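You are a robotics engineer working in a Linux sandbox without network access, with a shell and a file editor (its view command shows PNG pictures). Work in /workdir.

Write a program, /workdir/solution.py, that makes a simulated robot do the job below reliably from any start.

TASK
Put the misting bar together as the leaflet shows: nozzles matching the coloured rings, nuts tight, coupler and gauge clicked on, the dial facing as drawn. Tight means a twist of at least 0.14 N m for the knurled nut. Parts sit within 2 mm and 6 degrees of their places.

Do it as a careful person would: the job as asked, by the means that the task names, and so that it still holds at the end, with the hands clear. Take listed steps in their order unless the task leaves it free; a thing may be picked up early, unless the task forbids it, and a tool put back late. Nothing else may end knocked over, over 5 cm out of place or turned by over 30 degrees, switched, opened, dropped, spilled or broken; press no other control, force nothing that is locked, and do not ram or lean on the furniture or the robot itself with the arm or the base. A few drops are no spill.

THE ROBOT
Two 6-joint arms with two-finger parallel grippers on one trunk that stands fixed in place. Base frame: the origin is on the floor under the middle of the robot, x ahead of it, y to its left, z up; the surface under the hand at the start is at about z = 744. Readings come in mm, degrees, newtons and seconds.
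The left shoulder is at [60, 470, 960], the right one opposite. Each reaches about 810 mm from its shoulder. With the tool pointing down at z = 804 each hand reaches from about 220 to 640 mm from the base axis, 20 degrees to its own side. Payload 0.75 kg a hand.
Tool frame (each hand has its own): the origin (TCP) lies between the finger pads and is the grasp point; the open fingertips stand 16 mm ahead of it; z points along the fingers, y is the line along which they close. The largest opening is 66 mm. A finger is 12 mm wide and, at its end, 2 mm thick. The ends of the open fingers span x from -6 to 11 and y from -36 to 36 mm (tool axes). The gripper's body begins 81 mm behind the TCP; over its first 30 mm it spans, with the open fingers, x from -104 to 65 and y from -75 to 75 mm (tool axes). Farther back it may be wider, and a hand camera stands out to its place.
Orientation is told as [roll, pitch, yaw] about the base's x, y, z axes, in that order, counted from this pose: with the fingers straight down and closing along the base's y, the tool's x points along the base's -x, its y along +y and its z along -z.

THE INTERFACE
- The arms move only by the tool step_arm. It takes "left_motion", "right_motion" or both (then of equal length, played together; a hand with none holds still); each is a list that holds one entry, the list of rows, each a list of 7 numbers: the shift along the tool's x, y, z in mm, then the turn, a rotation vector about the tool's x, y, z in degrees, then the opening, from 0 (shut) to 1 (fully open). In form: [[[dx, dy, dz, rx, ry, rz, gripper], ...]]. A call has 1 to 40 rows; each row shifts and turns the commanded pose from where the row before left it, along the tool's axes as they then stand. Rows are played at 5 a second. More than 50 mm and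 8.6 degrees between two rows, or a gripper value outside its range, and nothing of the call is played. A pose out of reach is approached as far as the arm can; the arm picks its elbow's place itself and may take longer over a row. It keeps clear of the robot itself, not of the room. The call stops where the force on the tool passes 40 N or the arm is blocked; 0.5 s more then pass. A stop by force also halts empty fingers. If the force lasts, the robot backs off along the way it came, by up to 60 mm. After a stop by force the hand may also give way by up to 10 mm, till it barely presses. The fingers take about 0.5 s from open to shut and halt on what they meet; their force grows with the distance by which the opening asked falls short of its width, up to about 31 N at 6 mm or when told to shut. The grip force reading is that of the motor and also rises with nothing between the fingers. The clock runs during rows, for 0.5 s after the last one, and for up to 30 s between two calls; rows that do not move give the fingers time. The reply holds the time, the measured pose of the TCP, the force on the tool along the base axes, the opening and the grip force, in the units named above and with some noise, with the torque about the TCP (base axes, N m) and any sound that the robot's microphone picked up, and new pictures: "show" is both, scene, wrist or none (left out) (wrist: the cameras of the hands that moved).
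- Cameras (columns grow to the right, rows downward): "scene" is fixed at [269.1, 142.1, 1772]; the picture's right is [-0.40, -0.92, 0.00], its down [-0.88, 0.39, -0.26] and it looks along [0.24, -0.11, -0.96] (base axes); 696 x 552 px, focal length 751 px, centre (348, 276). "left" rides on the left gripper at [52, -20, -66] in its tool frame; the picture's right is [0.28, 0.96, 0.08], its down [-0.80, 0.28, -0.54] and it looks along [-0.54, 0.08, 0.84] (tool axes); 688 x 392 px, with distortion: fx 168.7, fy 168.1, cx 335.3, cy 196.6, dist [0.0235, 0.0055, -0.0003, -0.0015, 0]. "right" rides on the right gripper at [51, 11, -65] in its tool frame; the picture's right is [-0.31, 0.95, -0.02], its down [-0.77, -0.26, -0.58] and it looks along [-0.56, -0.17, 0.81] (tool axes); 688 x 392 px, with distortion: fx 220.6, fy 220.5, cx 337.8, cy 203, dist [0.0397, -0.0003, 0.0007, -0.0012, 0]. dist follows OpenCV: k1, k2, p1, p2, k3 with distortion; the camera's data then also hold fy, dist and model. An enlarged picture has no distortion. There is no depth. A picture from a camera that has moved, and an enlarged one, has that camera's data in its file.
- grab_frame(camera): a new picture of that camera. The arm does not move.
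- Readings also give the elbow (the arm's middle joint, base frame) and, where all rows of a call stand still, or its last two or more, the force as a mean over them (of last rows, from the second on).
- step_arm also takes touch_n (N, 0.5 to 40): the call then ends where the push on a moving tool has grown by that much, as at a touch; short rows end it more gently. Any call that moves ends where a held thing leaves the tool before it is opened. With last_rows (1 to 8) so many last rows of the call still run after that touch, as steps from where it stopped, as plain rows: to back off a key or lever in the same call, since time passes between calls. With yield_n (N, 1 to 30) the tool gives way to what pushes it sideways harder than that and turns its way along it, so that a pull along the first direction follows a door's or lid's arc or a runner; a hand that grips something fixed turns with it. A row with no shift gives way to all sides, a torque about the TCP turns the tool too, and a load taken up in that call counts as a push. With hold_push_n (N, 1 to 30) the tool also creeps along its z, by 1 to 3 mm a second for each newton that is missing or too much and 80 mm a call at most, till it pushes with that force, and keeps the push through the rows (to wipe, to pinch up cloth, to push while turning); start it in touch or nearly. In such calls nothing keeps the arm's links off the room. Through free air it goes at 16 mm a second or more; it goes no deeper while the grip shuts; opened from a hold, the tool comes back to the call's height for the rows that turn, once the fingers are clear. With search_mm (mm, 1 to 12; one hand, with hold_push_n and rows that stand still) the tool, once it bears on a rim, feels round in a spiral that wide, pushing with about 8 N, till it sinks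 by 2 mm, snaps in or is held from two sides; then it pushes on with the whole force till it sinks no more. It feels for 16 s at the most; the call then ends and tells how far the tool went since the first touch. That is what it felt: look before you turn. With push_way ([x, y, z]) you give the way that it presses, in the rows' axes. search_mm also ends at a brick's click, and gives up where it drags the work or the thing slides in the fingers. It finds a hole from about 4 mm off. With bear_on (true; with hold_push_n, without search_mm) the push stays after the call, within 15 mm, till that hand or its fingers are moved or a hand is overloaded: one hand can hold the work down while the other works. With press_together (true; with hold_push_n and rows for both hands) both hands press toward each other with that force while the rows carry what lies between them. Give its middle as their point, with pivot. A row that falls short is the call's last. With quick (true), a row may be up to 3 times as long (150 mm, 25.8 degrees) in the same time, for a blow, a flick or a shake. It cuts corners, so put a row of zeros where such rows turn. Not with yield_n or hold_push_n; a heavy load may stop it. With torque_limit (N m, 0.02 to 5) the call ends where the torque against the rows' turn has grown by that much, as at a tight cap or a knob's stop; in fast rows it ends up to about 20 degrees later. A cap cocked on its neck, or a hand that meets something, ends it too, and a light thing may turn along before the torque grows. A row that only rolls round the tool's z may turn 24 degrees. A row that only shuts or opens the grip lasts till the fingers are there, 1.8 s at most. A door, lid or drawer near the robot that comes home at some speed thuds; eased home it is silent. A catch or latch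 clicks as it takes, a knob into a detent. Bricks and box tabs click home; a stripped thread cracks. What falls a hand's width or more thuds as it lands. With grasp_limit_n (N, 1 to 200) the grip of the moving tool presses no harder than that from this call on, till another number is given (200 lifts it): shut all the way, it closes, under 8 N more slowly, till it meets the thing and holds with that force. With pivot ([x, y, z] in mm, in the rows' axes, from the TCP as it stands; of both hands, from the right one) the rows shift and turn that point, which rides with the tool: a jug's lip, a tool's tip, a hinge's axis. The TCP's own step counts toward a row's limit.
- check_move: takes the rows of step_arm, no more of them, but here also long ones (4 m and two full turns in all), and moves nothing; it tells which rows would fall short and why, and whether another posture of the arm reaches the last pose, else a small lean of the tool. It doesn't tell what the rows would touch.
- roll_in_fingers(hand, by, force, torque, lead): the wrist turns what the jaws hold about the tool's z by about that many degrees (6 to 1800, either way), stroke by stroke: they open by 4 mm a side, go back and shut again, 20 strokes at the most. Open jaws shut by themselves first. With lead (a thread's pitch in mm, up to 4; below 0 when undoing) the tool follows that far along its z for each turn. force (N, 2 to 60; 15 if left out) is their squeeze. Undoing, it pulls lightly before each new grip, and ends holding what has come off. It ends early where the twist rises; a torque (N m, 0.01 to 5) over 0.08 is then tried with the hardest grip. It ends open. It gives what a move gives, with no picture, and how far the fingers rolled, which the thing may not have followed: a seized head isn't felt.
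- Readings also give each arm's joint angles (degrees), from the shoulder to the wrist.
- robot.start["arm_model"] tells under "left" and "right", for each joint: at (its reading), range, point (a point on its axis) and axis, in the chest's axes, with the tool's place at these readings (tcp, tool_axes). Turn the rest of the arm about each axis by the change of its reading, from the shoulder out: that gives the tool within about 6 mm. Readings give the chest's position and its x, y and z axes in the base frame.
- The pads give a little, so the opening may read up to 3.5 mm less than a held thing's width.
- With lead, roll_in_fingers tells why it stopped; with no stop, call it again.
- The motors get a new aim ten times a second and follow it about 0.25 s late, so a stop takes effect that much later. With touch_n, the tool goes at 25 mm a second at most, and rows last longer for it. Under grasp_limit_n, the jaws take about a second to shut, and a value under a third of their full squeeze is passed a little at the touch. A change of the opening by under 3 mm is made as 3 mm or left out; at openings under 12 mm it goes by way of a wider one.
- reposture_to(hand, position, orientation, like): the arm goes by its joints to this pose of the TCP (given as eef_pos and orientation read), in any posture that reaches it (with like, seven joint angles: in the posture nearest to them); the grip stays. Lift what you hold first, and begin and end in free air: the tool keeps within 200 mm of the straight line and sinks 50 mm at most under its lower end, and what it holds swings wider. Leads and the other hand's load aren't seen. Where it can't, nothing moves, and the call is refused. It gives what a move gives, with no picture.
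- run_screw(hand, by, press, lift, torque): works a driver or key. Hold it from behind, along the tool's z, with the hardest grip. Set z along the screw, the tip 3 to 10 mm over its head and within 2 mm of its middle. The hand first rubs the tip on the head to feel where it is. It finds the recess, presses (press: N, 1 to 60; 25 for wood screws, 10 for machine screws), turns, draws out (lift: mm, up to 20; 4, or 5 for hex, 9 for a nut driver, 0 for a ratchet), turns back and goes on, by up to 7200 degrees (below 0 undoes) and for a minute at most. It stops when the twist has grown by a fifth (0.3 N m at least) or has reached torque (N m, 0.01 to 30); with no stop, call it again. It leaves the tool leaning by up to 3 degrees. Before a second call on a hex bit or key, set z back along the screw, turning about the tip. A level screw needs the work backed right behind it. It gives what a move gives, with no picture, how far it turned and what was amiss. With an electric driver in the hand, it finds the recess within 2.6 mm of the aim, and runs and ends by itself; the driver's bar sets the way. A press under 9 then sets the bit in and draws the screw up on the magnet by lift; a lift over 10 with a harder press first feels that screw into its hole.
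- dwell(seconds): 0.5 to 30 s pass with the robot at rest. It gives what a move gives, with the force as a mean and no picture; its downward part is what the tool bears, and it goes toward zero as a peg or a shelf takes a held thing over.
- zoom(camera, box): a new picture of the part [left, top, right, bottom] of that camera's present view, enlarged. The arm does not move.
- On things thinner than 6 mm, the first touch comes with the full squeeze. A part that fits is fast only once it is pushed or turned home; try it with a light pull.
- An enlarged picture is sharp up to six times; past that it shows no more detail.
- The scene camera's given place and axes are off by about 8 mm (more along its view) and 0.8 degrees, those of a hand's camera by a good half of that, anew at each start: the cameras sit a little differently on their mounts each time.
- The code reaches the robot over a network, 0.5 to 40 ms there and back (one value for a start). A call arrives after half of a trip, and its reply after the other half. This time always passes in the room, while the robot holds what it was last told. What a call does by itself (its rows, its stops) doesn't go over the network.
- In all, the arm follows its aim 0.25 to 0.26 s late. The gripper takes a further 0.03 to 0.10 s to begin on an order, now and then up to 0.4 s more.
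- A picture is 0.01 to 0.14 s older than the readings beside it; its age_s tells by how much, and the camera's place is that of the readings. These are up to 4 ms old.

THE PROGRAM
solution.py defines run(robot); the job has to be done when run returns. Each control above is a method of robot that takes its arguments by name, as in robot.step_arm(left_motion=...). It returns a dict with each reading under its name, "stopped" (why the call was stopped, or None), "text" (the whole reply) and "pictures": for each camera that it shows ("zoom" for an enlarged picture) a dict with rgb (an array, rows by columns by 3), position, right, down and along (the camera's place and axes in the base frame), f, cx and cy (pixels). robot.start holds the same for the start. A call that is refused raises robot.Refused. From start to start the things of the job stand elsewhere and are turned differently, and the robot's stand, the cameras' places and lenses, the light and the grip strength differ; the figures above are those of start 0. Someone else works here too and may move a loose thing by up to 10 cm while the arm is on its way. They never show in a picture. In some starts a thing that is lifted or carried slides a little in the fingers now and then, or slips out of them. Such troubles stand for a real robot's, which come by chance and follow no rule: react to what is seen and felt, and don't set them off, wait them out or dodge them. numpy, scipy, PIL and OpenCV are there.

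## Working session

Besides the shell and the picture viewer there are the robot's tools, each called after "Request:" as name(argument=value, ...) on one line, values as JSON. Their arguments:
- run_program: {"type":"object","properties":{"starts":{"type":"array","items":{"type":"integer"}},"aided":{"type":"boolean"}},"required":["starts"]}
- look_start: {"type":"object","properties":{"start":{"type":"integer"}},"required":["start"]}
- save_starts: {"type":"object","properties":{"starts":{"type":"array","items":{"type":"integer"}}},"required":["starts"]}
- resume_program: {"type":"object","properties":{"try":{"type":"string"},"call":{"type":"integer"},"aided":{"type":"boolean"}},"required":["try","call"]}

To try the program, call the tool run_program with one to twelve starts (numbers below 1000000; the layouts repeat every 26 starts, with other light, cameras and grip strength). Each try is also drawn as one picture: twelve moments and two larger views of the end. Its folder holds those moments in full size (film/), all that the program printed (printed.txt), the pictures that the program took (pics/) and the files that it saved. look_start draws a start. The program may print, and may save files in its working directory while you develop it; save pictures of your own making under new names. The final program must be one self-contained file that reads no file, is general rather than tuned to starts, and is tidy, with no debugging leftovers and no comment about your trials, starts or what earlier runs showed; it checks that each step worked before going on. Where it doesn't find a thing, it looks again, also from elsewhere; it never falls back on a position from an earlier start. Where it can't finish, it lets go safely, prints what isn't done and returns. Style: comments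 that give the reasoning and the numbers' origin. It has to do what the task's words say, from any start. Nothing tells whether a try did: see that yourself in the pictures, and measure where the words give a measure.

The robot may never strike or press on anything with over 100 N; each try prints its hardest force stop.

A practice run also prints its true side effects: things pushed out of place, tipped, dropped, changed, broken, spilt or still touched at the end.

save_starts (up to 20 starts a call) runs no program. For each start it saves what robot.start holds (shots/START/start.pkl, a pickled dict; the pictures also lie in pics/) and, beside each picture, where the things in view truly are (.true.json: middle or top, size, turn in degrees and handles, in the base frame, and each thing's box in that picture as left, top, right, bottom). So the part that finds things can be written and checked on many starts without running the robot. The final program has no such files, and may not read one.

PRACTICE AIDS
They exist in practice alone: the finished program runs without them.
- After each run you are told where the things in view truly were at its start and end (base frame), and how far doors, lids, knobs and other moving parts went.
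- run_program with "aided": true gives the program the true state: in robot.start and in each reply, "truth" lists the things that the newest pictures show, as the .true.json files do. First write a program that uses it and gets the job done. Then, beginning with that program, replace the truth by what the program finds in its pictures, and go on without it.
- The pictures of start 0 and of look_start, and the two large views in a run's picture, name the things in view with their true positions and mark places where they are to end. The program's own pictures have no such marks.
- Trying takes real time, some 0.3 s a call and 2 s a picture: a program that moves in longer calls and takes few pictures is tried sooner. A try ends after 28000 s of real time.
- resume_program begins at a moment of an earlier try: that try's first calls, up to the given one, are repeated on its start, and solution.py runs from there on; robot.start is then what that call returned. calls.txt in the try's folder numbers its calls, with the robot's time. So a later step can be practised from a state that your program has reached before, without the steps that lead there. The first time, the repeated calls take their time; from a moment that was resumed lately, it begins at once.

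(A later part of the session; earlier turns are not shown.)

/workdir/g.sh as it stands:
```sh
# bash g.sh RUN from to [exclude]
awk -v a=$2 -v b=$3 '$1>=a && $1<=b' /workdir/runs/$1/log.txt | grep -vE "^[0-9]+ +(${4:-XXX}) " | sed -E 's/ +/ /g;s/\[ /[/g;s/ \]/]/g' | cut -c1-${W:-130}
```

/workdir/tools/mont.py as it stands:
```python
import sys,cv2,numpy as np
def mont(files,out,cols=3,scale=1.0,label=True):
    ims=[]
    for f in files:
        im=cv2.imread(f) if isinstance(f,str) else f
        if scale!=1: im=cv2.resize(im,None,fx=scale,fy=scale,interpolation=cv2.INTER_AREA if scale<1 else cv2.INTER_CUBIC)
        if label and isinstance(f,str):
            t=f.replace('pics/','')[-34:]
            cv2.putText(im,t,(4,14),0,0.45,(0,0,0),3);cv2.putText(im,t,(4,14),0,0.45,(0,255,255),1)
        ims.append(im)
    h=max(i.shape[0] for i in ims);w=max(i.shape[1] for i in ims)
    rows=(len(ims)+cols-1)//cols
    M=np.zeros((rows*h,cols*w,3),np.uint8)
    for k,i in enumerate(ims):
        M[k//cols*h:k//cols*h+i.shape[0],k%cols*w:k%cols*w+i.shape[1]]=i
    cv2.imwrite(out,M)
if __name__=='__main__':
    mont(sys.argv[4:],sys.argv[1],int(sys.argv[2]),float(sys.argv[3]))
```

```bash
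cd /workdir && cat src/i_handling.py
```

```text
# ----------------------------------------------------------------------------------------------
# Handling: going somewhere, looking round, taking a part and putting it down.
# ----------------------------------------------------------------------------------------------

HOVER = 40  # height from which a hand looks before it goes down
REST = 2  # still rows after a move: a picture is up to 0.14 s older than the readings
JOSTLE = np.array([1.5, 1.5, 0, 0, 0, 0.5])  # the loose bar moves about this much when it is worked on
# How a part can shift in the fingers, in the tool's axes: mostly along the flat pads, but it may roll too.
SLIDES = (2, 0.2, 2, 1, 8, 1), (4, 1, 4, 12, 20, 12)


def round_about(point, radius):
    return point + radius * np.r_[np.eye(3), -np.eye(3)]


class Handler(Bench):
    def held_by(self, hand):
        return [part for part in self.parts if part.parent is hand]

    def terrain(self, *without):
        """The obstacles, leaving out the given things and whatever a hand holds."""
        return Terrain(self.level(), [t for t in self.known() if t not in without and t.parent not in self.hands])

    def reach(self, part):
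        return Reach(self.hands, part.kind, part.pose(), self.terrain(part))

    def travel(self, hand, goal, park_other=True):
        """Go up, across and down to a true pose, no higher than the things on the way ask for. The
        last stretch always leads down, to take up the backlash."""
        if park_other:
            self.park(self.hands[hand is self.hands[0]])
        terrain, end = self.terrain(), hand.reading_for(goal)
        held = [apply(part.local(), surface(part.pieces, 6)) for part in self.held_by(hand)]
        points = np.concatenate([hand_points(hand, round(max(hand.width, hand.opening), -1))] + held)
        to_true = inverse(end) @ goal
        sag = shift(z=-max(hand.backlash(end), hand.backlash(hand.aim)))
        for top in max(hand.reading[2, 3], end[2, 3] + hand.backlash(end)) + np.arange(0, 260, 15):
            rise, fall = shift(z=max(top - hand.aim[2, 3], 0)) @ hand.aim, hand.above(end, top - end[2, 3])
            if not terrain.crowding(sag @ hand.swing(rise, fall, 0.25) @ to_true, points).any():
                break
        hand.play(path(hand.aim, rise) + hand.swing(rise, fall) + path(fall, end) + [end] * REST)

    def park(self, hand):
        """Draw a hand back to above its own side of the table, unless it is holding the bar."""
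        place = hand.base @ shift(200, 0, 90) @ DOWN
        if (hand.opening or self.held_by(hand)) and norm(hand.pose()[:3, 3] - place[:3, 3]) > 40:
            self.travel(hand, place, park_other=False)

    def look(self, hand):
        picture = self.picture(hand.camera)
        self.review(picture)
        return picture

    def look_down_on(self, hand, point, height, bearing=0, fallen=True):
        """Review the table from above a point, with the camera facing about this way from the arm."""
        point = np.r_[point[:2], self.level()]
        turns = np.arange(-90, 91, 15)
        facing = spin("z", heading(point - hand.base[:3, 3]) + turns)[:, None]
        poses = shift(*point) @ facing @ spin("y", np.arange(-50, 21, 10)) @ DOWN @ shift(z=-height)
        costs = pose_costs(hand, shift(z=-30) @ poses, OPEN, self.terrain()) + ((turns[:, None] - bearing) / 45) ** 2
        costs += strain(hand, poses) + np.where(self.leaflet.known or poses[..., 0, 3] < 480, 0, np.inf)
        if np.isfinite(costs.min()):
            hand.opening = 0 if self.held_by(hand) else OPEN
            with self.guarded():
                self.travel(hand, poses.reshape(-1, 4, 4)[costs.argmin()])
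                self.review(self.picture(hand.camera), fallen)

    def scan(self):
        """Look for missing things with the scene camera, at need in enlarged parts. It is too far off
        to tell a part that has fallen over from other dark or coloured specks."""
        patches = [round_about((x, y, self.level()), 230) for x in (380, 640) for y in (0, -380, 380)]
        for points in [None] + patches:
            if self.missing():
                for hand in self.hands:
                    self.park(hand)
                self.discover(self.picture(self.scene, points), fallen=False)

    def survey(self):
        """First look round. Several views with each hand also tell how its arm truly stands."""
        for hand in self.hands:
            hand.settle()
        with self.guarded():
            self.scan()
        for hand in self.hands:
            side = np.sign(hand.base[1, 3])
            middle = self.bar.pose()[1, 3] if self.bar.known else 0
            for x, y, bearing in ((400, np.clip(middle * side + 60, 60, 300), 50), (330, 150, -40), (450, 330, 0)):
                self.look_down_on(hand, (x, y * side), 200, bearing * side, fallen=False)
            for opening in (40, OPEN):
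                hand.grip(opening)
                tips = apply(hand.pose(), [(0, -45, 16), (0, 45, 16), (0, 0, -20), (10, 0, 30)])
                self.measure(self.picture(hand.camera, tips), hand.fingers)

    def search(self, wanted):
        """Look from more and more places until the wanted things are found."""
        def lacking():
            return not all(thing.known for thing in wanted)

        if lacking():
            self.scan()
        for y, x in itertools.product((150, -150, 450, -450), (340, 600)):
            for hand in sorted(self.hands, key=lambda h: abs(h.base[1, 3] - y)):
                if lacking():
                    self.look_down_on(hand, (x, y), 190)

    def close_up(self, hand, part):
        """A picture of a part. A nut is enlarged less, or its shiny knurl would fray the outline."""
        return self.picture(hand.camera, round_about(part.corners().mean(0), 50 if part.kind in ("nut", "gauge") else 35))

    def lift(self, hand):
        way = line(hand.aim, UP * (25 + hand.backlash(hand.aim)))
        hand.play(way + way[-1:] * REST)

    def let_go(self, hand):
        hand.grip(hand.width + 1 + PLAY)
        self.lift(hand)

    def seize(self, thing, hand, pose, width):
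        """Shut the fingers on a thing with the planned tool pose. Gives False, with the hand clear
        again, if the thing turns out not to be where the plan had it."""
        planned = thing.pose()
        hand.opening = width + PLAY
        self.travel(hand, shift(z=HOVER) @ pose)
        picture = self.look(hand)
        if thing.parent is self.bar and thing.known:
            self.measure(picture, thing)
        elif thing.known and thing in self.parts:
            self.reconsider(picture, thing)
        if not thing.known or norm(difference(thing.pose(), planned)) > 12:
            hand.failures.append(pose)
            return False
        if hand.land(off_table(thing.pose() @ inverse(planned) @ pose, hand.opening, self.level())) < PLAY / 2:
            hand.grasp()
        log("took", thing.kind, hand.width, width)  # DBG
        if -5 < hand.width - width < 0.8:  # the pads give by up to 3.5 mm
            return True
        hand.failures.append(pose)
        hand.grip(width + PLAY)
        self.lift(hand)
        if thing.parent is self.table and thing in self.parts:
            self.refute(thing)
        self.look(hand)
        return False

    def take(self, part, hand, pose, width):
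        """Pick up a part. Gives False if the plan has to be made anew."""
        hold = inverse(part.pose()) @ pose
        if not self.seize(part, hand, pose, width):
            return False
        held = inverse(hand.pose()) @ part.pose()
        part.attach(hand, shift(y=-apply(held @ hold, PAD)[1]) @ held, (0.8, 0.4, 0.8, 1.5, 2, 1.5))
        self.lift(hand)
        return True

    def check_hold(self, hand, part):
        """Measure how a part sits in the fingers. Gives False if it is clearly not as it should be."""
        picture = self.close_up(hand, part)
        there = self.measure(picture, part, slide=SLIDES[0]) or self.measure(picture, part, slide=SLIDES[1])
        if there and part.kind == "nut" and self.upside_down(picture, part):
            log("UPSIDE DOWN")  # DBG
            part.attach(hand, part.local() @ shift(z=NUT_HEIGHT) @ spin("y", 180), (0.5,) * 6)
            return False
        return there is not False

    def pose_for(self, part, place):
        """The tool pose that brings a held part to a place. A round part may have any heading there."""
        now = part.pose()
        if part.kind != "gauge":
            place = frame(turn(aligning(now[:3, 2], place[:3, 2])) @ now[:3, :3], place[:3, 3])
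        return place @ inverse(part.local())

    def set_down(self, hand, part, pose, place):
        """Put the held part on the table."""
        self.travel(hand, shift(z=HOVER) @ pose)
        self.look(hand)
        self.check_hold(hand, part)
        goal = off_table(self.pose_for(part, place), hand.width, self.level())
        hand.land(shift(z=6) @ goal)
        hand.sink(goal)
        x, y, _ = part.pose()[:3, 3] - place[:3, 3]
        lies = place[2, 2] < 0.9
        part.attach(self.table, shift(x, y, -self.level()) @ place, (2, 2, 0.5 * lies, 2 * lies, 2 * lies, 5))
        self.let_go(hand)
        self.look(hand)

    @contextlib.contextmanager
    def guarded(self):
        """After a stop: note a part that has gone from the fingers, and get the hands free."""
        try:
            yield
        except Blocked:
            log("BLOCKED", sys.exc_info()[1], [f.name for f in traceback.extract_tb(sys.exc_info()[2])][2:-1])  # DBG
            if self.bar.known:
                self.bar.blur(3 * JOSTLE)
            for hand in self.hands:
                for part in self.held_by(hand):
                    hand.grip(0)
                    if hand.width < 5:
                        part.parent = None
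                if not self.held_by(hand) and hand.opening == 0:
                    hand.grip(hand.width + PLAY)
                with contextlib.suppress(Blocked):
                    if hand.pose()[2, 3] < self.level() + 150:
                        self.lift(hand)
                hand.settle()
```

```bash
cd /workdir && cat runs/0[5-7]*/log.txt | grep -o "heard: [a-z ,]*" | sort | uniq -c; for f in runs/0[4-7]*/log.txt; do n=$(grep -c "heard: .*snap" $f); p=$(grep -c "heard: .*pop" $f); if [ $n -gt 2 ] || [ $p -gt 0 ]; then echo $f $n $p; fi; done; grep -n "heard" runs/070_start2023/log.txt | cut -c1-150
```

```text
      1 heard: pop 
    140 heard: snap
      5 heard: thud
      3 heard: thud, thud
runs/070_start2023/log.txt 2 1
986:1080 TEXT step_arm heard: snap
1011:1109 TEXT step_arm heard: pop | stopped in row 11 (left hand): the force on the tool passed its limit at 44 N (the readings are from after the st
1012:1111 TEXT step_arm heard: snap
```

```bash
cd /workdir && W=220 bash g.sh 070_start2027 0 22; cat src/b_shapes.py
```

```text
5 see scene +bar0.73/767 bar0.74/767 +lea1.00/385 lea1.00/385 +rac0.98/539 rac0.98/539 +red1.00/70 red1.00/70 +cou1.00/173 cou1.00/173 +str1.00/66 str1.00/66 +str1.00/70 str1.00/70 +str1.00/69 str1.00/69 +str1.00/62 str1
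13 see left bar0.84/876 lea0.98/406 rac0.96/699 cou0.92/167 red1.00/71 gre1.00/32 str0.91/84 str1.00/65 str0.99/68 nut0.99/135 nut1.00/119 nut1.00/49 nut1.00/117
15 see left bar0.74/1134 lea1.00/322 rac1.00/520 red1.00/75 yel0.74/72 gre1.00/78 yel0.76/74 str1.00/73 str1.00/67 str0.99/71 nut1.00/114 nut1.00/113 nut1.00/116 +nut1.00/118 nut1.00/118
17 see left bar0.78/360 lea0.97/223 rac0.96/529 cou1.00/171 str0.95/72 str0.98/63 str0.95/61
19 see left fin1.00/107
21 see left fin0.96/85
# ----------------------------------------------------------------------------------------------
# Shapes. Every thing is a few convex, one-coloured pieces. The sizes were measured on enlarged
# pictures. A part's frame has its origin in the middle of its lower end and z along its axis;
# the bar's lies on the table under its middle, with x from the blue end to the red one.
# ----------------------------------------------------------------------------------------------


class Piece:
    def __init__(self, colour, corners):
        self.colour = colour
        self.corners = np.asarray(corners, float)
        self.planes = np.unique(ConvexHull(self.corners).equations.round(4), axis=0)


def lathe(colour, profile, place=np.eye(4), sides=40):
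    """Round piece with the given (radius, height) profile."""
    even = 2 / (1 + np.cos(np.pi / sides))  # the polygon then straddles the true circle
    rings = [np.c_[ring(0, even * r, sides), np.full(sides, z)] for r, z in profile]
    return Piece(colour, apply(place, np.concatenate(rings)))


def block(colour, xs, ys, zs, place=np.eye(4)):
    return Piece(colour, apply(place, list(itertools.product(xs, ys, zs))))


def surface(pieces, spacing):
    """Points spread over the faces of some pieces."""
    shares = np.array([(a, b, 24 - a - b) for a in range(25) for b in range(25 - a)]) / 24
    points = np.concatenate([piece.corners for piece in pieces] + [
        (shares @ piece.corners[ConvexHull(piece.corners).simplices]).reshape(-1, 3) for piece in pieces])
    return points[np.unique(np.floor(points / spacing), axis=0, return_index=True)[1]]


RING_COLOURS = ("red", "yellow", "green", "green", "yellow")  # leaflet, from the blue end
PORT_X = (-120, -60, 0, 60, 120)
PORT_TOP = 63.75
STUB_X = {"coupler": -188, "gauge": 188}
STUB_RADIUS = {"coupler": 6.7, "gauge": 4.96}
STUB_TOP = 61.9
COLLAR_TOP = 45.8
TUBE_HEIGHT = 25.8
NUT_HEIGHT = 21.35
NUT_RIMS = (7.6, 12.4)  # radii of the holes in a nut's top and bottom
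GAUGE_HEAD = shift(z=48.8) @ spin("x", -90)
LEAFLET_LEAN = spin("y", 28)


def bar_shape():
    along = shift(z=TUBE_HEIGHT) @ spin("y", 90)
    # The tube is cut into lengths so that those behind a camera can be left out.
    cuts = np.linspace(-170, 170, 9)
    pieces = [lathe("white", [(13.5, a), (13.5, b)], along) for a, b in zip(cuts, cuts[1:])]
    for end in (-1, 1):
        cap = [(15.5, 165.8), (16.5, 166.8), (16.5, 210.5), (15, 212)]
        pieces.append(lathe("white", [(r, end * x) for r, x in cap], along))
        for section in ([(44.75, 0), (44.75, 5.5), (17.8, 11.4)], [(17.8, 0.1), (17.8, 25.5)]):
            pieces.append(Piece("black", [(end * 152 + dx, side * y, z) for y, z in section
                                          for dx in (-8.7, 8.7) for side in (-1, 1)]))
    for x, colour in zip(PORT_X, RING_COLOURS):
        pieces += [lathe("white", [(12.8, TUBE_HEIGHT), (12.8, 51.85), (11.05, 53.9)], shift(x)),
                   lathe(colour, [(13.33, 42.2), (13.33, 51)], shift(x)),
                   lathe("white", [(11.05, 53.9), (11.05, 62.75), (10.3, PORT_TOP)], shift(x))]
    for kind, colour in (("coupler", "blue"), ("gauge", "red")):
        place, r = shift(STUB_X[kind]), STUB_RADIUS[kind]
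        pieces += [lathe(colour, [(13.4, TUBE_HEIGHT), (13.4, 45.1), (12.7, COLLAR_TOP)], place),
                   lathe("brass", [(r, COLLAR_TOP), (r, 58.7), (r - 1.75, STUB_TOP)], place)]
    return pieces


@functools.lru_cache(maxsize=8)
def fingers_shape(width):
    """Both fingers in the tool frame: the two tip wedges, then the rear struts and knuckles."""
    def section(xs, ys, z):
        return [(x, y, z) for x in xs for y in ys]

    tip = section((-1.7, 8.3), (-0.12, 1.65), 16.2)
    middle = section((-18.2, 17.4), (4.47, 22.3), -30)
    root = section((-30.7, 10), (8, 38), -65)
    knuckle = [(14.6 + 12 * np.cos(a), y - slope * 12 * np.sin(a), -48.7 + 12 * np.sin(a))
               for a in np.arange(16) * np.pi / 8 for y, slope in ((7.1, 0.07), (27.5, 0.27))]
    return [Piece("black", np.add(corners, (0, width / 2, 0)) * (1, side, 1))
            for corners in (tip + middle, middle + root, knuckle) for side in (-1, 1)]


def socket(colour):
    return lathe(colour, [(12.1, 0), (12.8, 0.7), (12.8, 21.3), (10.6, 23.35)])


SHAPES = {
    "bar": bar_shape(),
    "rack": [block("grey", (-100, 100), (-22, 22), (18, 18.1)),
             block("shade", (-100, 100), (-22, 22), (0, 18)),
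             *(lathe("black", [(6, 18), (6, 18.2)], shift(x), sides=12) for x in range(-80, 81, 40))],
    "leaflet": [block("white", (0, 2), (-208, 208), (z, z + 25), LEAFLET_LEAN) for z in range(0, 300, 25)],
    # A gripper's rail, motor housing and wrist, in the tool frame.
    "gripper": [block("black", (-37, 35), (-77, 77), (-100, -69)),
                block("black", (-119, -35), (-27, 27), (-137, -91)),
                block("black", (-38, 38), (-38, 38), (-240, -100))],
    "strainer": [lathe("blue", [(8.92, 22), (8.92, 30.4), (8.42, 30.9)]),
                 lathe("blue", [(3.96, 30.9), (3.96, 35.45), (2.9, 36.9)]),
                 lathe("mesh", [(4.1, 0), (5.1, 1.5), (5.1, 22)])],
    "nut": [lathe("black", [(15.8, 0), (16.2, 1), (16.2, 19.65), (14.6, NUT_HEIGHT)])],
    "coupler": [socket("blue"),
                lathe("brass", [(7.8, 23.35), (7.8, 27.3)]),
                lathe("brass", [(5.65, 27.3), (5.65, 41.2), (4.7, 46.2)])],
    # The dial is the head's face toward -y.
    "gauge": [socket("red"),
              lathe("brass", [(5.3, 23.35), (5.3, 34.4)]),
              lathe("black", [(18.4, -9), (19.4, -8), (19.4, 8), (18.4, 9)], GAUGE_HEAD),
              lathe("white", [(17.75, -9.25), (17.75, -9)], GAUGE_HEAD)],
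    **{colour + " nozzle": [lathe(colour, [(8.96, 0), (8.96, 2.9)]),
                            lathe(colour, [(6.75, 2.9), (6.75, 16.1), (5, 18.9)])]
       for colour in sorted(set(RING_COLOURS))},
}

# Where the parts come to rest on the bar, as heights of their lower ends. From there three turns take
# a nut down onto the nozzle's flange, and a push takes coupler and gauge down onto their collars.
SEAT_HEIGHT = {"strainer": 41.75, "nozzle": 72.65, "nut": PORT_TOP, "coupler": 47.3, "gauge": 47.3}
NUT_HOME = 57.2
```

```bash
cd /workdir && cat src/d_vision.py; ls runs/070_start2027 | head -20; ls runs/070_start2027/pics | head
```

```text
# ----------------------------------------------------------------------------------------------
# Vision. A thing is measured by drawing its colour boundaries where the belief expects them and
# pulling them onto the edges in the picture.
# ----------------------------------------------------------------------------------------------

COLOURS = {"red": (155, 48, 50), "yellow": (170, 135, 38), "green": (42, 105, 58),
           "blue": (45, 78, 145), "white": (185, 185, 182), "black": (42, 43, 45),
           "brass": (105, 78, 30), "mesh": (110, 115, 125), "grey": (140, 138, 138),
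           "shade": (75, 74, 74), "table": (100, 120, 138)}


def tone(rgb):
    """Log brightness and two log colour ratios. Differences of these don't depend on a camera's
    gain or colour cast; brightness counts a third, since shading changes it."""
    axes = np.array([[0.2, 0.2, 0.2], [0.707, -0.707, 0], [0.408, 0.408, -0.816]], np.float32)
    return np.log(np.asarray(rgb, np.float32) + 10) @ axes.T


TONES = {name: tone(rgb) for name, rgb in COLOURS.items()}
GLINTING = {**TONES, "brass": tone((250, 225, 160))}  # where it mirrors a lamp


def likeness(step, contrast):
    """How well steps in tone match the expected ones, from 0 to 1."""
    full, size = norm(contrast, axis=-1), norm(step, axis=-1) + 1e-6
    along = np.maximum((step * contrast).sum(-1) / full, 0)
    return np.minimum(2.5 * along / full, 1) * (along / size) ** 2


class Picture:
    """An undistorted picture, with the node of the camera that took it."""

    def __init__(self, data, camera):
        self.camera = camera
        self.focal = np.array([data["f"], data.get("fy", data["f"])])
        self.centre = np.array([data["cx"], data["cy"]]) - 0.5  # counted from a pixel's middle
        self.rgb = np.asarray(data["rgb"], np.float32)
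        self.size = np.array(self.rgb.shape[1::-1])
        valid = np.ones(self.rgb.shape[:2], np.float32)
        if "dist" in data:
            lens = np.c_[np.r_[np.diag(self.focal), [[0, 0]]], np.r_[self.centre, 1]]
            maps = cv2.initUndistortRectifyMap(lens, np.array(data["dist"], float), None, lens,
                                               self.rgb.shape[1::-1], cv2.CV_32FC1)
            self.rgb = cv2.remap(self.rgb, *maps, cv2.INTER_LINEAR, borderMode=cv2.BORDER_REPLICATE)
            valid = cv2.remap(valid, *maps, cv2.INTER_NEAREST)
        self.valid = cv2.erode(valid, np.ones((9, 9)), borderValue=0)
        self.tone = tone(cv2.GaussianBlur(self.rgb, (0, 0), 0.7))

    def pixels(self, seen):
        """Where points given in the camera's frame appear."""
        return seen[..., :2] / seen[..., 2:] * self.focal + self.centre

    def rays(self, pixels):
        flat = (np.asarray(pixels, float) - self.centre) / self.focal
        return np.concatenate([flat, np.ones(flat.shape[:-1] + (1,))], -1)

    def project(self, points):
        seen = apply(inverse(self.camera.pose()), points)
        seen[..., 2] = np.maximum(seen[..., 2], 1)
        return self.pixels(seen)

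    def shows(self, pixels):
        return sample(self.valid, pixels[None])[0] > 0.99 if len(pixels) else np.zeros(0, bool)

    def tones_at(self, points):
        """The tone where each point appears; outside the picture, that at its border."""
        pixels = self.project(points).round().clip(0, self.size - 1).astype(int)
        return self.tone[pixels[..., 1], pixels[..., 0]]

    def on_level(self, pixels, height):
        """The points at this height that appear at the given pixels."""
        eye = self.camera.pose()
        rays = self.rays(pixels) @ eye[:3, :3].T
        return eye[:3, 3] + rays * (height - eye[2, 3]) / np.minimum(rays[..., 2:], -1e-3)


def sample(image, pixels):
    """The image at a two-dimensional array of pixel positions."""
    return cv2.remap(image, pixels.astype(np.float32), None, cv2.INTER_LINEAR,
                     borderMode=cv2.BORDER_REPLICATE)


class View:
    """The pieces of some things as one camera sees them."""

    NEAR = 8  # a camera shows nothing that is nearer

    def __init__(self, picture, things, base=None):
        self.picture = picture
        self.items = list(base.items) if base else []
        to_camera = inverse(picture.camera.pose())
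        for thing in things:
            pose = to_camera @ thing.pose()
            for piece in thing.pieces:
                seen = apply(pose, piece.corners)
                if seen[:, 2].max() > self.NEAR:
                    pixels = picture.pixels(np.c_[seen[:, :2], np.maximum(seen[:, 2], 0.1)])
                    low, high = pixels.min(0), pixels.max(0)
                    if (high > 0).all() and (low < picture.size).all():
                        self.items.append((thing, piece, pose, seen, low, high))

    def first_hits(self, pixels):
        """Number of the piece seen at each pixel, -1 for the background."""
        rays = self.picture.rays(pixels)
        depth, hit = np.full(len(pixels), np.inf), np.full(len(pixels), -1)
        boxes = np.array([item[4:] for item in self.items]).reshape(-1, 2, 2)
        overlap = (boxes[:, 0] <= pixels.max(0, initial=-np.inf)) & (boxes[:, 1] >= pixels.min(0, initial=np.inf))
        for number in np.flatnonzero(overlap.all(1)):
            _, piece, pose, _, low, high = self.items[number]
            near = np.flatnonzero(((pixels >= low) & (pixels <= high)).all(1))
            if len(near):
                normals = piece.planes[:, :3] @ pose[:3, :3].T
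                slopes = rays[near] @ normals.T + 1e-12
                depths = (normals @ pose[:3, 3] - piece.planes[:, 3]) / slopes
                enter = np.where(slopes < 0, depths, self.NEAR).max(1)
                leave = np.where(slopes > 0, depths, np.inf).min(1)
                nearer = (enter < leave) & (enter < depth[near])
                depth[near[nearer]], hit[near[nearer]] = enter[nearer], number
        return hit

    def colours(self, hits):
        return np.array([item[1].colour for item in self.items] + ["table"])[hits]

    def rim(self, number, spacing):
        """Evenly spaced points on one piece's silhouette, with their outward normals."""
        seen = self.items[number][3]
        pixels = self.picture.pixels(seen)
        a = cv2.convexHull(pixels.astype(np.float32), returnPoints=False)[:, 0]
        b = np.roll(a, -1)
        sides = pixels[b] - pixels[a]
        lengths = norm(sides, axis=1) + 1e-9
        walked = np.r_[0, np.cumsum(lengths)]
        step = max(2.0, spacing * self.picture.focal[0] / seen[:, 2].mean())
        stops = np.arange(step / 2, walked[-1], max(step, walked[-1] / 300))
        side = np.searchsorted(walked, stops) - 1
        share = (stops - walked[side]) / lengths[side]
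        start, end = seen[a[side]], seen[b[side]]
        share = share * start[:, 2] / (share * start[:, 2] + (1 - share) * end[:, 2])
        normals = sides[side, ::-1] * [1, -1] / lengths[side, None]
        return np.c_[start + share[:, None] * (end - start), normals, np.full(len(side), number)]


class Outline:
    """Visible colour boundaries of some pieces, with one colour for `gap` px on either side."""

    def __init__(self, view, numbers, spacing, gap):
        rims = np.concatenate([np.zeros((0, 6))] + [view.rim(n, spacing) for n in numbers])
        pixels = view.picture.pixels(rims[:, :3])
        shown = view.picture.shows(pixels)
        rims, pixels = rims[shown], pixels[shown]
        probes = np.concatenate([pixels + d * rims[:, 3:5] for d in (-gap, -0.3, 0.3, gap)])
        hits = view.first_hits(probes).reshape(4, -1)
        colours = view.colours(hits)
        keep = ((hits[1] == rims[:, 5]) & (colours[0] == colours[1]) & (colours[2] == colours[3])
                & (colours[1] != colours[2]))
        self.picture, self.count = view.picture, int(keep.sum())
        self.seen, self.normals, self.pixels = rims[keep, :3], rims[keep, 3:5], pixels[keep]
        inner, outer = colours[1, keep], colours[2, keep]
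        self.contrasts = [np.array([tones[a] - tones[b] for a, b in zip(inner, outer)])
                          for tones in [TONES] + [GLINTING] * ("brass" in inner)]
        # Wire mesh and the rack's sides may be lighter or darker than a pale background.
        self.vague = np.isin(inner, ("mesh", "shade")) & np.isin(outer, ("table", "white"))

    def likeness(self, step):
        any_edge = np.minimum(norm(step, axis=-1) / 0.1, 1) * 0.5
        return np.where(self.vague, any_edge, np.max([likeness(step, c) for c in self.contrasts], 0))

    def edges(self, reach):
        """Distance along each normal to the best edge within reach, and its likeness."""
        steps = np.arange(-np.ceil(reach) - 2, np.ceil(reach) + 2.1, 0.5)
        line = self.pixels + steps[:, None, None] * self.normals
        beside = self.normals[:, ::-1] * [0.7, -0.7]
        rgb = (sample(self.picture.rgb, line - beside) + sample(self.picture.rgb, line + beside)) / 2
        tones = tone(rgb)
        match = self.likeness(tones[:-6] - tones[6:])
        slope, steps = norm(rgb[2:-4] - rgb[4:-2], axis=-1), steps[3:-3]
        peak = (slope[1:-1] >= slope[:-2]) & (slope[1:-1] > slope[2:])
        merit = (match * slope ** 0.5 * np.exp(-0.5 * (steps[:, None] / reach) ** 2))[1:-1] * peak
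        best, each = merit.argmax(0) + 1, np.arange(self.count)
        before, top, after = (slope[best + d, each] for d in (-1, 0, 1))
        between = 0.25 * (after - before) / np.maximum(2 * top - before - after, 1e-6)
        return steps[best] + between.clip(-0.25, 0.25), match[best, each] * peak[best - 1, each]


class Fit:
    """One thing fitted to one picture. The belief changes only when the fit is accepted.

    All that matters here is the thing's pose against the camera, so the work is done on those six
    numbers, scaled to unit spread (`move`); `gain` carries them back to the whole belief."""

    def __init__(self, picture, thing, others):
        self.picture, self.thing, self.belief = picture, thing, thing.belief
        # Only the fingers' tips are drawn exactly, and only the leaflet's foot shows against the table.
        self.pieces = thing.pieces[:{"fingers": 2, "leaflet": 4}.get(thing.kind)]
        self.moving = [thing] + [other for other in others if other.parent is thing]
        self.backdrop = View(picture, [other for other in others if other not in self.moving])
        self.spacing = 2.5 if thing.kind == "bar" else 1.0
        rates = thing.jacobian() - picture.camera.jacobian()
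        scaled = rates * np.repeat([1, 500], 3)[:, None]
        spreads, axes = np.linalg.eigh(scaled @ self.belief.cov @ scaled.T)
        self.gain = self.belief.cov @ scaled.T @ axes / np.sqrt(np.maximum(spreads, 1e-6))
        self.rates = rates @ self.gain
        self.move, self.left = np.zeros(6), np.eye(6)
        self.support = self.length = 0.0
        if self.search():
            self.refine()

    def outline(self, gap):
        """The outline at the present estimate, and how its pixels shift with `move`."""
        mean = self.belief.mean
        self.belief.mean = mean + self.gain @ self.move
        view, eye = View(self.picture, self.moving, self.backdrop), self.picture.camera.pose()
        self.belief.mean = mean
        numbers = [n for n, (thing, piece, _, seen, _, _) in enumerate(view.items)
                   if thing is self.thing and piece in self.pieces and seen[:, 2].min() > View.NEAR]
        outline = Outline(view, numbers, self.spacing, gap)
        points = apply(eye, outline.seen)
        speeds = (self.rates[:3].T + np.cross(self.rates[3:].T, points[:, None])) @ eye[:3, :3]
        depth = outline.seen[:, None, 2:]
        flow = (speeds[..., :2] - speeds[..., 2:] * outline.seen[:, None, :2] / depth) / depth
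        return outline, flow * self.picture.focal

    def search(self):
        """Try random poses, ever closer round the best ones, until edges are within reach."""
        dice = np.random.default_rng(0)
        outline, flow = self.outline(1.5)
        if outline.count < 8:
            return False
        scale = self.picture.focal[0] / np.median(outline.seen[:, 2])
        root = 1.4 * np.eye(6)
        for _ in range(6):
            doubt = np.sqrt(np.median(((root.T @ flow) ** 2).sum((1, 2))) / 2)
            if doubt < max(1.2, 0.3 * scale):
                break
            gap = float(np.clip(doubt / 2, 1.5, max(1.5, 3 * scale)))
            wide, wide_flow = self.outline(gap)
            if wide.count >= 8:
                outline, flow = wide, wide_flow
            else:
                outline, flow = self.outline(1.5)
                if outline.count < 8:
                    return False
            tries = dice.normal(size=(400, 6)) * dice.choice([0.4, 1, 1], (400, 1)) @ root.T
            pixels = outline.pixels + np.tensordot(tries, flow, (1, 1))
            inner, outer = (sample(self.picture.tone, pixels + d * outline.normals) for d in (-gap, gap))
            merit = outline.likeness(inner - outer).mean(1) - 0.003 * ((self.move + tries) ** 2).sum(1)
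            best = tries[np.argsort(-merit)[:20]]
            weights = np.exp(-np.arange(20) / 4)
            middle = weights @ best / weights.sum()
            self.move = self.move + middle
            scatter = (best - middle).T * weights @ (best - middle) / weights.sum()
            root = np.linalg.cholesky(scatter + 0.03 * root @ root.T)
        return True

    def refine(self):
        for reach in (1.5, 1.0, 0.6, 0.6):
            outline, flow = self.outline(1.5)
            if outline.count < 8:
                self.support = self.length = 0.0
                return
            scale = self.picture.focal[0] / outline.seen[:, 2]
            offsets, match = outline.edges(reach * max(3.0, np.median(scale)))
            # A seventh unknown takes up the little by which blur makes an outline fatter.
            noise = np.hypot(0.35, 0.08 * scale)
            slopes = np.c_[(flow * outline.normals[:, None]).sum(-1), 0.5 * noise]
            # Neighbouring points share their errors, so all count as a few independent ones.
            share = min(1.0, (60 if self.thing.kind == "bar" else 25) / outline.count)
            step = np.zeros(7)
            for width in (4, 3, 2, 2):
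                misses = (offsets - slopes @ step) / (noise * width * reach / 0.6)
                weights = share * match * (match > 0.2) / (noise * (1 + misses ** 2)) ** 2
                left = np.linalg.inv(np.eye(7) + slopes.T * weights @ slopes)
                step = left @ (slopes.T @ (weights * offsets) - np.r_[self.move, 0])
            self.move, self.left = self.move + step[:6], left[:6, :6]
        found = (np.abs(offsets - slopes @ step) < 3 * noise) & (match > 0.3)
        weights = np.where(outline.vague, 0.2, 1.0)
        self.support = float(weights @ found / weights.sum())
        self.length = float(weights @ np.maximum(self.spacing, 2 / scale))
        self.dbg = outline, found, offsets - slopes @ step  # DBG

    def place(self):
        return nudged(self.thing.place, (self.belief.mean + self.gain @ self.move)[self.thing.slot])

    def accept(self):
        self.belief.mean = self.belief.mean + self.gain @ self.move
        self.belief.cov = self.belief.cov - self.gain @ (np.eye(6) - self.left) @ self.gain.T
calls.txt
d0005.jpg
d0013.jpg
d0015.jpg
d0017.jpg
d0019.jpg
d0021.jpg
d0024.jpg
d0026.jpg
d0028.jpg
d0030.jpg
d0032.jpg
d0034.jpg
d0043.jpg
d0044.jpg
d0057.jpg
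d0058.jpg
d0061.jpg
d0069.jpg
d0070.jpg
000_left.json
000_left.png
000_right.json
000_right.png
000_scene.json
000_scene.png
007_scene.json
007_scene.png
008_zoom.json
008_zoom.png
```

```bash
cd /workdir && rm -f v/a.png; python3 tools/mont.py v/a.png 2 1 runs/070_start2027/d0005.jpg runs/070_start2027/d0015.jpg; grep -o "bar[01]\.[0-9]*/[0-9]*" runs/070_start2027/log.txt | head -40 | tr '\n' ' '; echo; grep -o "bar[01]\.[0-9]*/[0-9]*" runs/070_start2028/log.txt | head -40 | tr '\n' ' '; cat exp/all_det.sh; ls exp
```

```text
bar0.73/767 bar0.74/767 bar0.84/876 bar0.74/1134 bar0.78/360 bar0.73/876 bar0.76/788 bar0.93/306 bar0.75/835 bar0.78/651 bar0.76/887 bar0.66/572 bar0.75/752 bar0.78/667 bar0.82/343 bar0.75/419 bar0.60/255 bar0.82/345 bar0.81/537 bar0.75/712 bar0.77/932 bar0.79/806 bar0.61/57 bar0.71/980 bar0.73/997 bar0.71/515 bar0.73/881 bar0.75/889 bar0.68/682 bar0.70/707 bar0.80/205 bar0.86/267 bar0.71/500 bar0.70/550 bar0.46/245 bar0.52/302 bar0.65/172 bar0.92/290 bar0.73/440 bar0.85/380 
bar0.87/1191 bar0.86/1188 bar0.93/1132 bar0.93/1254 bar0.96/550 bar0.71/1268 bar0.92/1186 bar0.90/220 bar0.88/302 bar0.94/362 bar0.95/460 bar0.94/273 bar0.89/597 bar0.93/444 bar0.87/695 bar0.73/290 bar0.94/620 bar0.95/692 bar0.90/410 bar0.94/494 bar0.91/415 bar1.00/20 bar0.95/337 bar0.94/432 bar0.69/295 bar0.93/682 bar0.92/627 bar0.68/655 bar0.93/815 bar0.95/706 bar0.92/155 bar0.93/667 bar0.93/687 bar0.94/855 bar0.93/900 bar0.98/220 bar0.90/392 bar0.95/160 bar0.91/375 bar0.95/392 export OMP_NUM_THREADS=1; (python3 exp/t_det.py 0 1 2 3 4 5 6 7 > /tmp/a.txt 2>&1 & python3 exp/t_det.py 8 9 10 11 13 15 23 24 > /tmp/b.txt 2>&1; wait); cut -c1-150 /tmp/a.txt /tmp/b.txt
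all_det.sh
campose.pkl
campose.py
cfg.py
chk.py
dims.py
drop.py
eng.py
fitdims.py
fitdims2.py
fitfinger.py
grid.py
hyp.py
kinfit.py
lay0.pkl
lay1.pkl
lay10.pkl
lay11.pkl
lay13.pkl
lay15.pkl
lay2.pkl
lay23.pkl
lay24.pkl
lay3.pkl
lay4.pkl
lay5.pkl
lay6.pkl
lay7.pkl
lay8.pkl
lay9.pkl
ld.py
lib0.py
notight.py
off.py
ramps.py
ramps2.py
t_R.py
t_det.py
t_dump.py
t_elbow.py
t_far.py
t_fit.py
t_gauge.py
t_land.py
t_land2.py
t_leaf.py
t_nutstat.py
t_plan.py
t_plan2.py
t_plan3.py
t_prior.py
t_rack.py
t_rel.py
t_sink.py
t_sink2.py
t_sinkreg.py
t_stops.py
t_took.py
t_took2.py
t_x14.py
x1.py
x10.py
x11.py
x12.py
x13.py
x14.py
x15.py
x16.py
x17.py
x18.py
x19.py
x2.py
x3.py
x4.py
x5.py
x6.py
x7.py
x8.py
x9.py
x_base.py
x_joint.py
```

View /workdir/v/a.png

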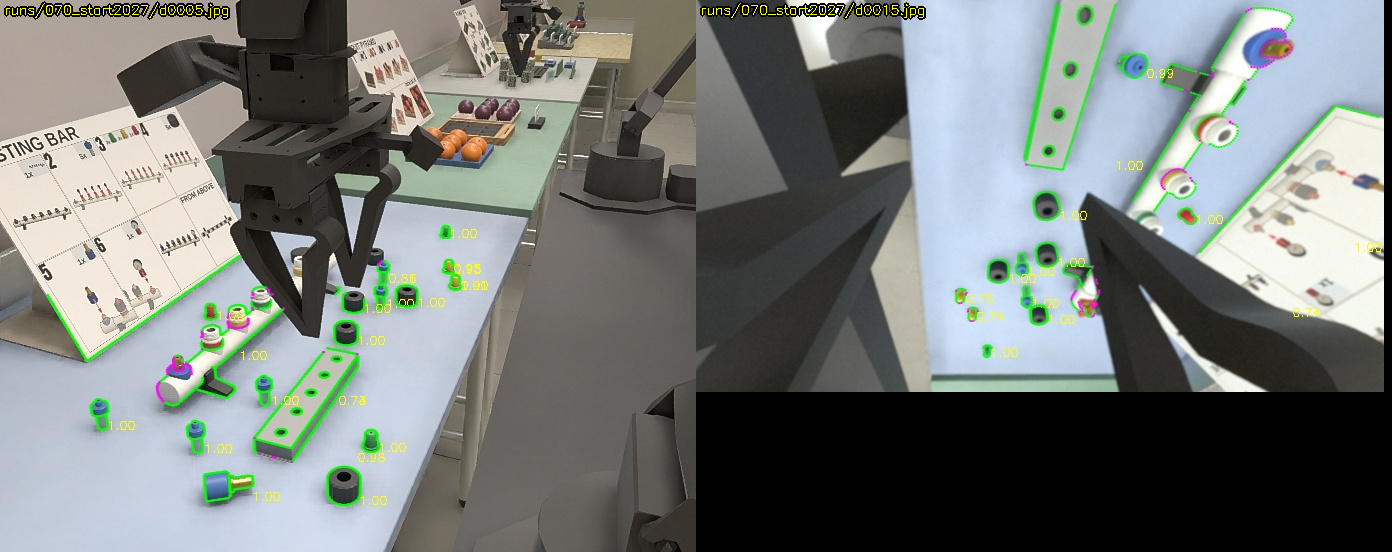

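```bash
cd /workdir && W=330 bash g.sh 070_start2023 0 60 "land|landed|sink"; rm -f v/a.png; python3 tools/mont.py v/a.png 2 1 $(ls runs/070_start2023/d00*.jpg | head -4)
```

```text
13 see left +bar0.69/801 bar0.37/821 +lea1.00/420 lea1.00/416 +rac1.00/721 rac0.70/718 +str0.87/45 str0.10/68 +str1.00/50 str0.07/76 +gre1.00/72 gre0.00/69 +gre1.00/50 gre0.15/56 +nut1.00/119 nut0.49/120
15 see left bar0.43/849 lea0.98/127 rac0.92/383 gre1.00/63 gre1.00/64 nut1.00/118 +str1.00/70 str1.00/70 +cou0.93/171 cou0.93/170 +str0.99/56 str0.99/56 +yel0.93/73 yel1.00/80 +nut0.96/121 nut1.00/113 +nut1.00/116 nut1.00/117 +nut0.88/117 nut0.88/117 +nut0.82/123 nut0.82/122
17 see left bar0.07/519
17 gone bar [544.3 146.1 736.1]
17 see left lea0.54/258 rac1.00/697 gre1.00/40 str0.99/58 nut0.67/139 +yel0.88/69 yel0.88/69 +str1.00/62 str1.00/62
19 see left fin0.96/112
21 see left fin0.99/80
24 see right lea0.66/370 rac0.98/371 cou1.00/109 gre1.00/65 yel0.94/90 nut0.63/64 nut0.86/137 nut0.99/144 nut1.00/141 nut1.00/66 +bar0.83/873 bar0.82/876 +red1.00/63 red1.00/63 +gau0.88/146 gau0.85/150
26 see right bar0.87/898 lea0.69/256 rac1.00/376 cou1.00/163 gre0.94/73 gre1.00/62 str1.00/70 str1.00/70 str1.00/75 str0.95/82 nut1.00/158 nut1.00/116
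28 see right bar1.00/21 lea0.98/160 gau0.12/194
28 gone gauge [744.7 -282.7 747.8]
28 see right red0.00/44
28 gone red nozzle [388.1 -311.7 733.]
28 see right gre0.00/95
28 gone green nozzle [388.8 -54.2 733.]
28 see right yel0.00/69
28 gone yellow nozzle [404. -409. 733.]
28 see right nut0.25/117
28 gone nut [549.8 -227.5 733.]
28 see right nut0.00/64
28 gone nut [382.1 -271.9 733.]
28 see right nut0.03/118
28 gone nut [420.6 -362.9 733.]
28 see right nut0.02/144
28 gone nut [444.4 17.2 733.]
28 see right +gau0.98/188 gau0.98/188 +yel0.95/69 yel1.00/69 +nut1.00/136 nut1.00/136 +nut1.00/116 nut1.00/116 +nut1.00/93 nut1.00/93
30 see right fin0.71/113
32 see right fin1.00/68
34 see scene +red1.00/61 red1.00/61 +nut1.00/88 nut1.00/87
42 see left bar0.94/1187 lea1.00/374 rac1.00/778 gau0.09/228
42 gone gauge [716.6 -294.1 747.3]
42 see left gre1.00/62 yel0.00/55
42 gone yellow nozzle [597.4 -171.4 733.3]
42 see left str0.97/87 str1.00/59 str0.94/57 str1.00/82 str1.00/24 nut0.00/121
42 gone nut [529.3 -236. 732.2]
42 see left nut0.00/114
42 gone nut [424.8 -0.3 732.2]
42 see left +gau0.93/216 gau0.93/221 +yel0.92/51 yel1.00/47 +nut1.00/114 nut1.00/114 +nut1.00/97 nut1.00/101
45 slid bar 0.05 0.95 [16.7 0.1 0. 0. 0. 0.4]
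45 see right bar0.95/730 lea0.13/89 rac1.00/628 gre0.00/70
45 gone green nozzle [331. 197.4 732.4]
45 see right str0.20/68
45 gone strainer [426. 333.3 732.4]
45 see right str0.15/70
45 gone strainer [324. 120.1 732.4]
45 see right str0.36/55
45 gone strainer [601.7 95.5 732.4]
45 see right str0.10/69
45 gone strainer [460.3 331.4 732.4]
45 see right str0.21/71
45 gone strainer [321.4 232.6 732.4]
45 see right nut0.27/140
45 gone nut [444.8 22.3 732.4]
45 see right +gre1.00/67 gre1.00/67 +str0.99/71 str0.99/71 +str0.99/69 str0.99/69 +str1.00/70 str1.00/70 +str1.00/64 str1.00/64 +nut1.00/141 nut1.00/141
49 slid bar 0.06 0.94 [-17.4 -2.7 0. 0. 0. -0.5]
49 see left bar0.94/952 lea1.00/347 yel0.00/34 nut1.00/56 +str1.00/65 str1.00/65
52 slid bar 0.13 0.97 [4. -5.7 0. 0. 0. -1.3]
52 see right bar0.97/620 lea1.00/258 str0.15/71
52 gone strainer [596.3 94. 730.3]
52 see right str0.99/90 str1.00/82 +str1.00/71 str1.00/71
54 see right bar0.94/1209 lea0.99/459 rac1.00/67 gau0.97/115 cou1.00/170 red1.00/58 str1.00/42 nut1.00/77 nut1.00/90 nut1.00/87 nut1.00/115 +gre1.00/64 gre1.00/64
54 SAVED prep
54 LEG strainer [316.9 239.4] left cost 1.0 to -60 lean [25. 25.]
57 see left bar0.33/142 rac0.78/462 gre1.00/41 str0.19/67
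57 gone strainer [420.2 336.2 732.9]
57 see left str0.10/67
57 gone strainer [454.8 333.8 732.9]
57 see left str0.95/69 +str1.00/65 str1.00/65 +str1.00/67 str1.00/65
```

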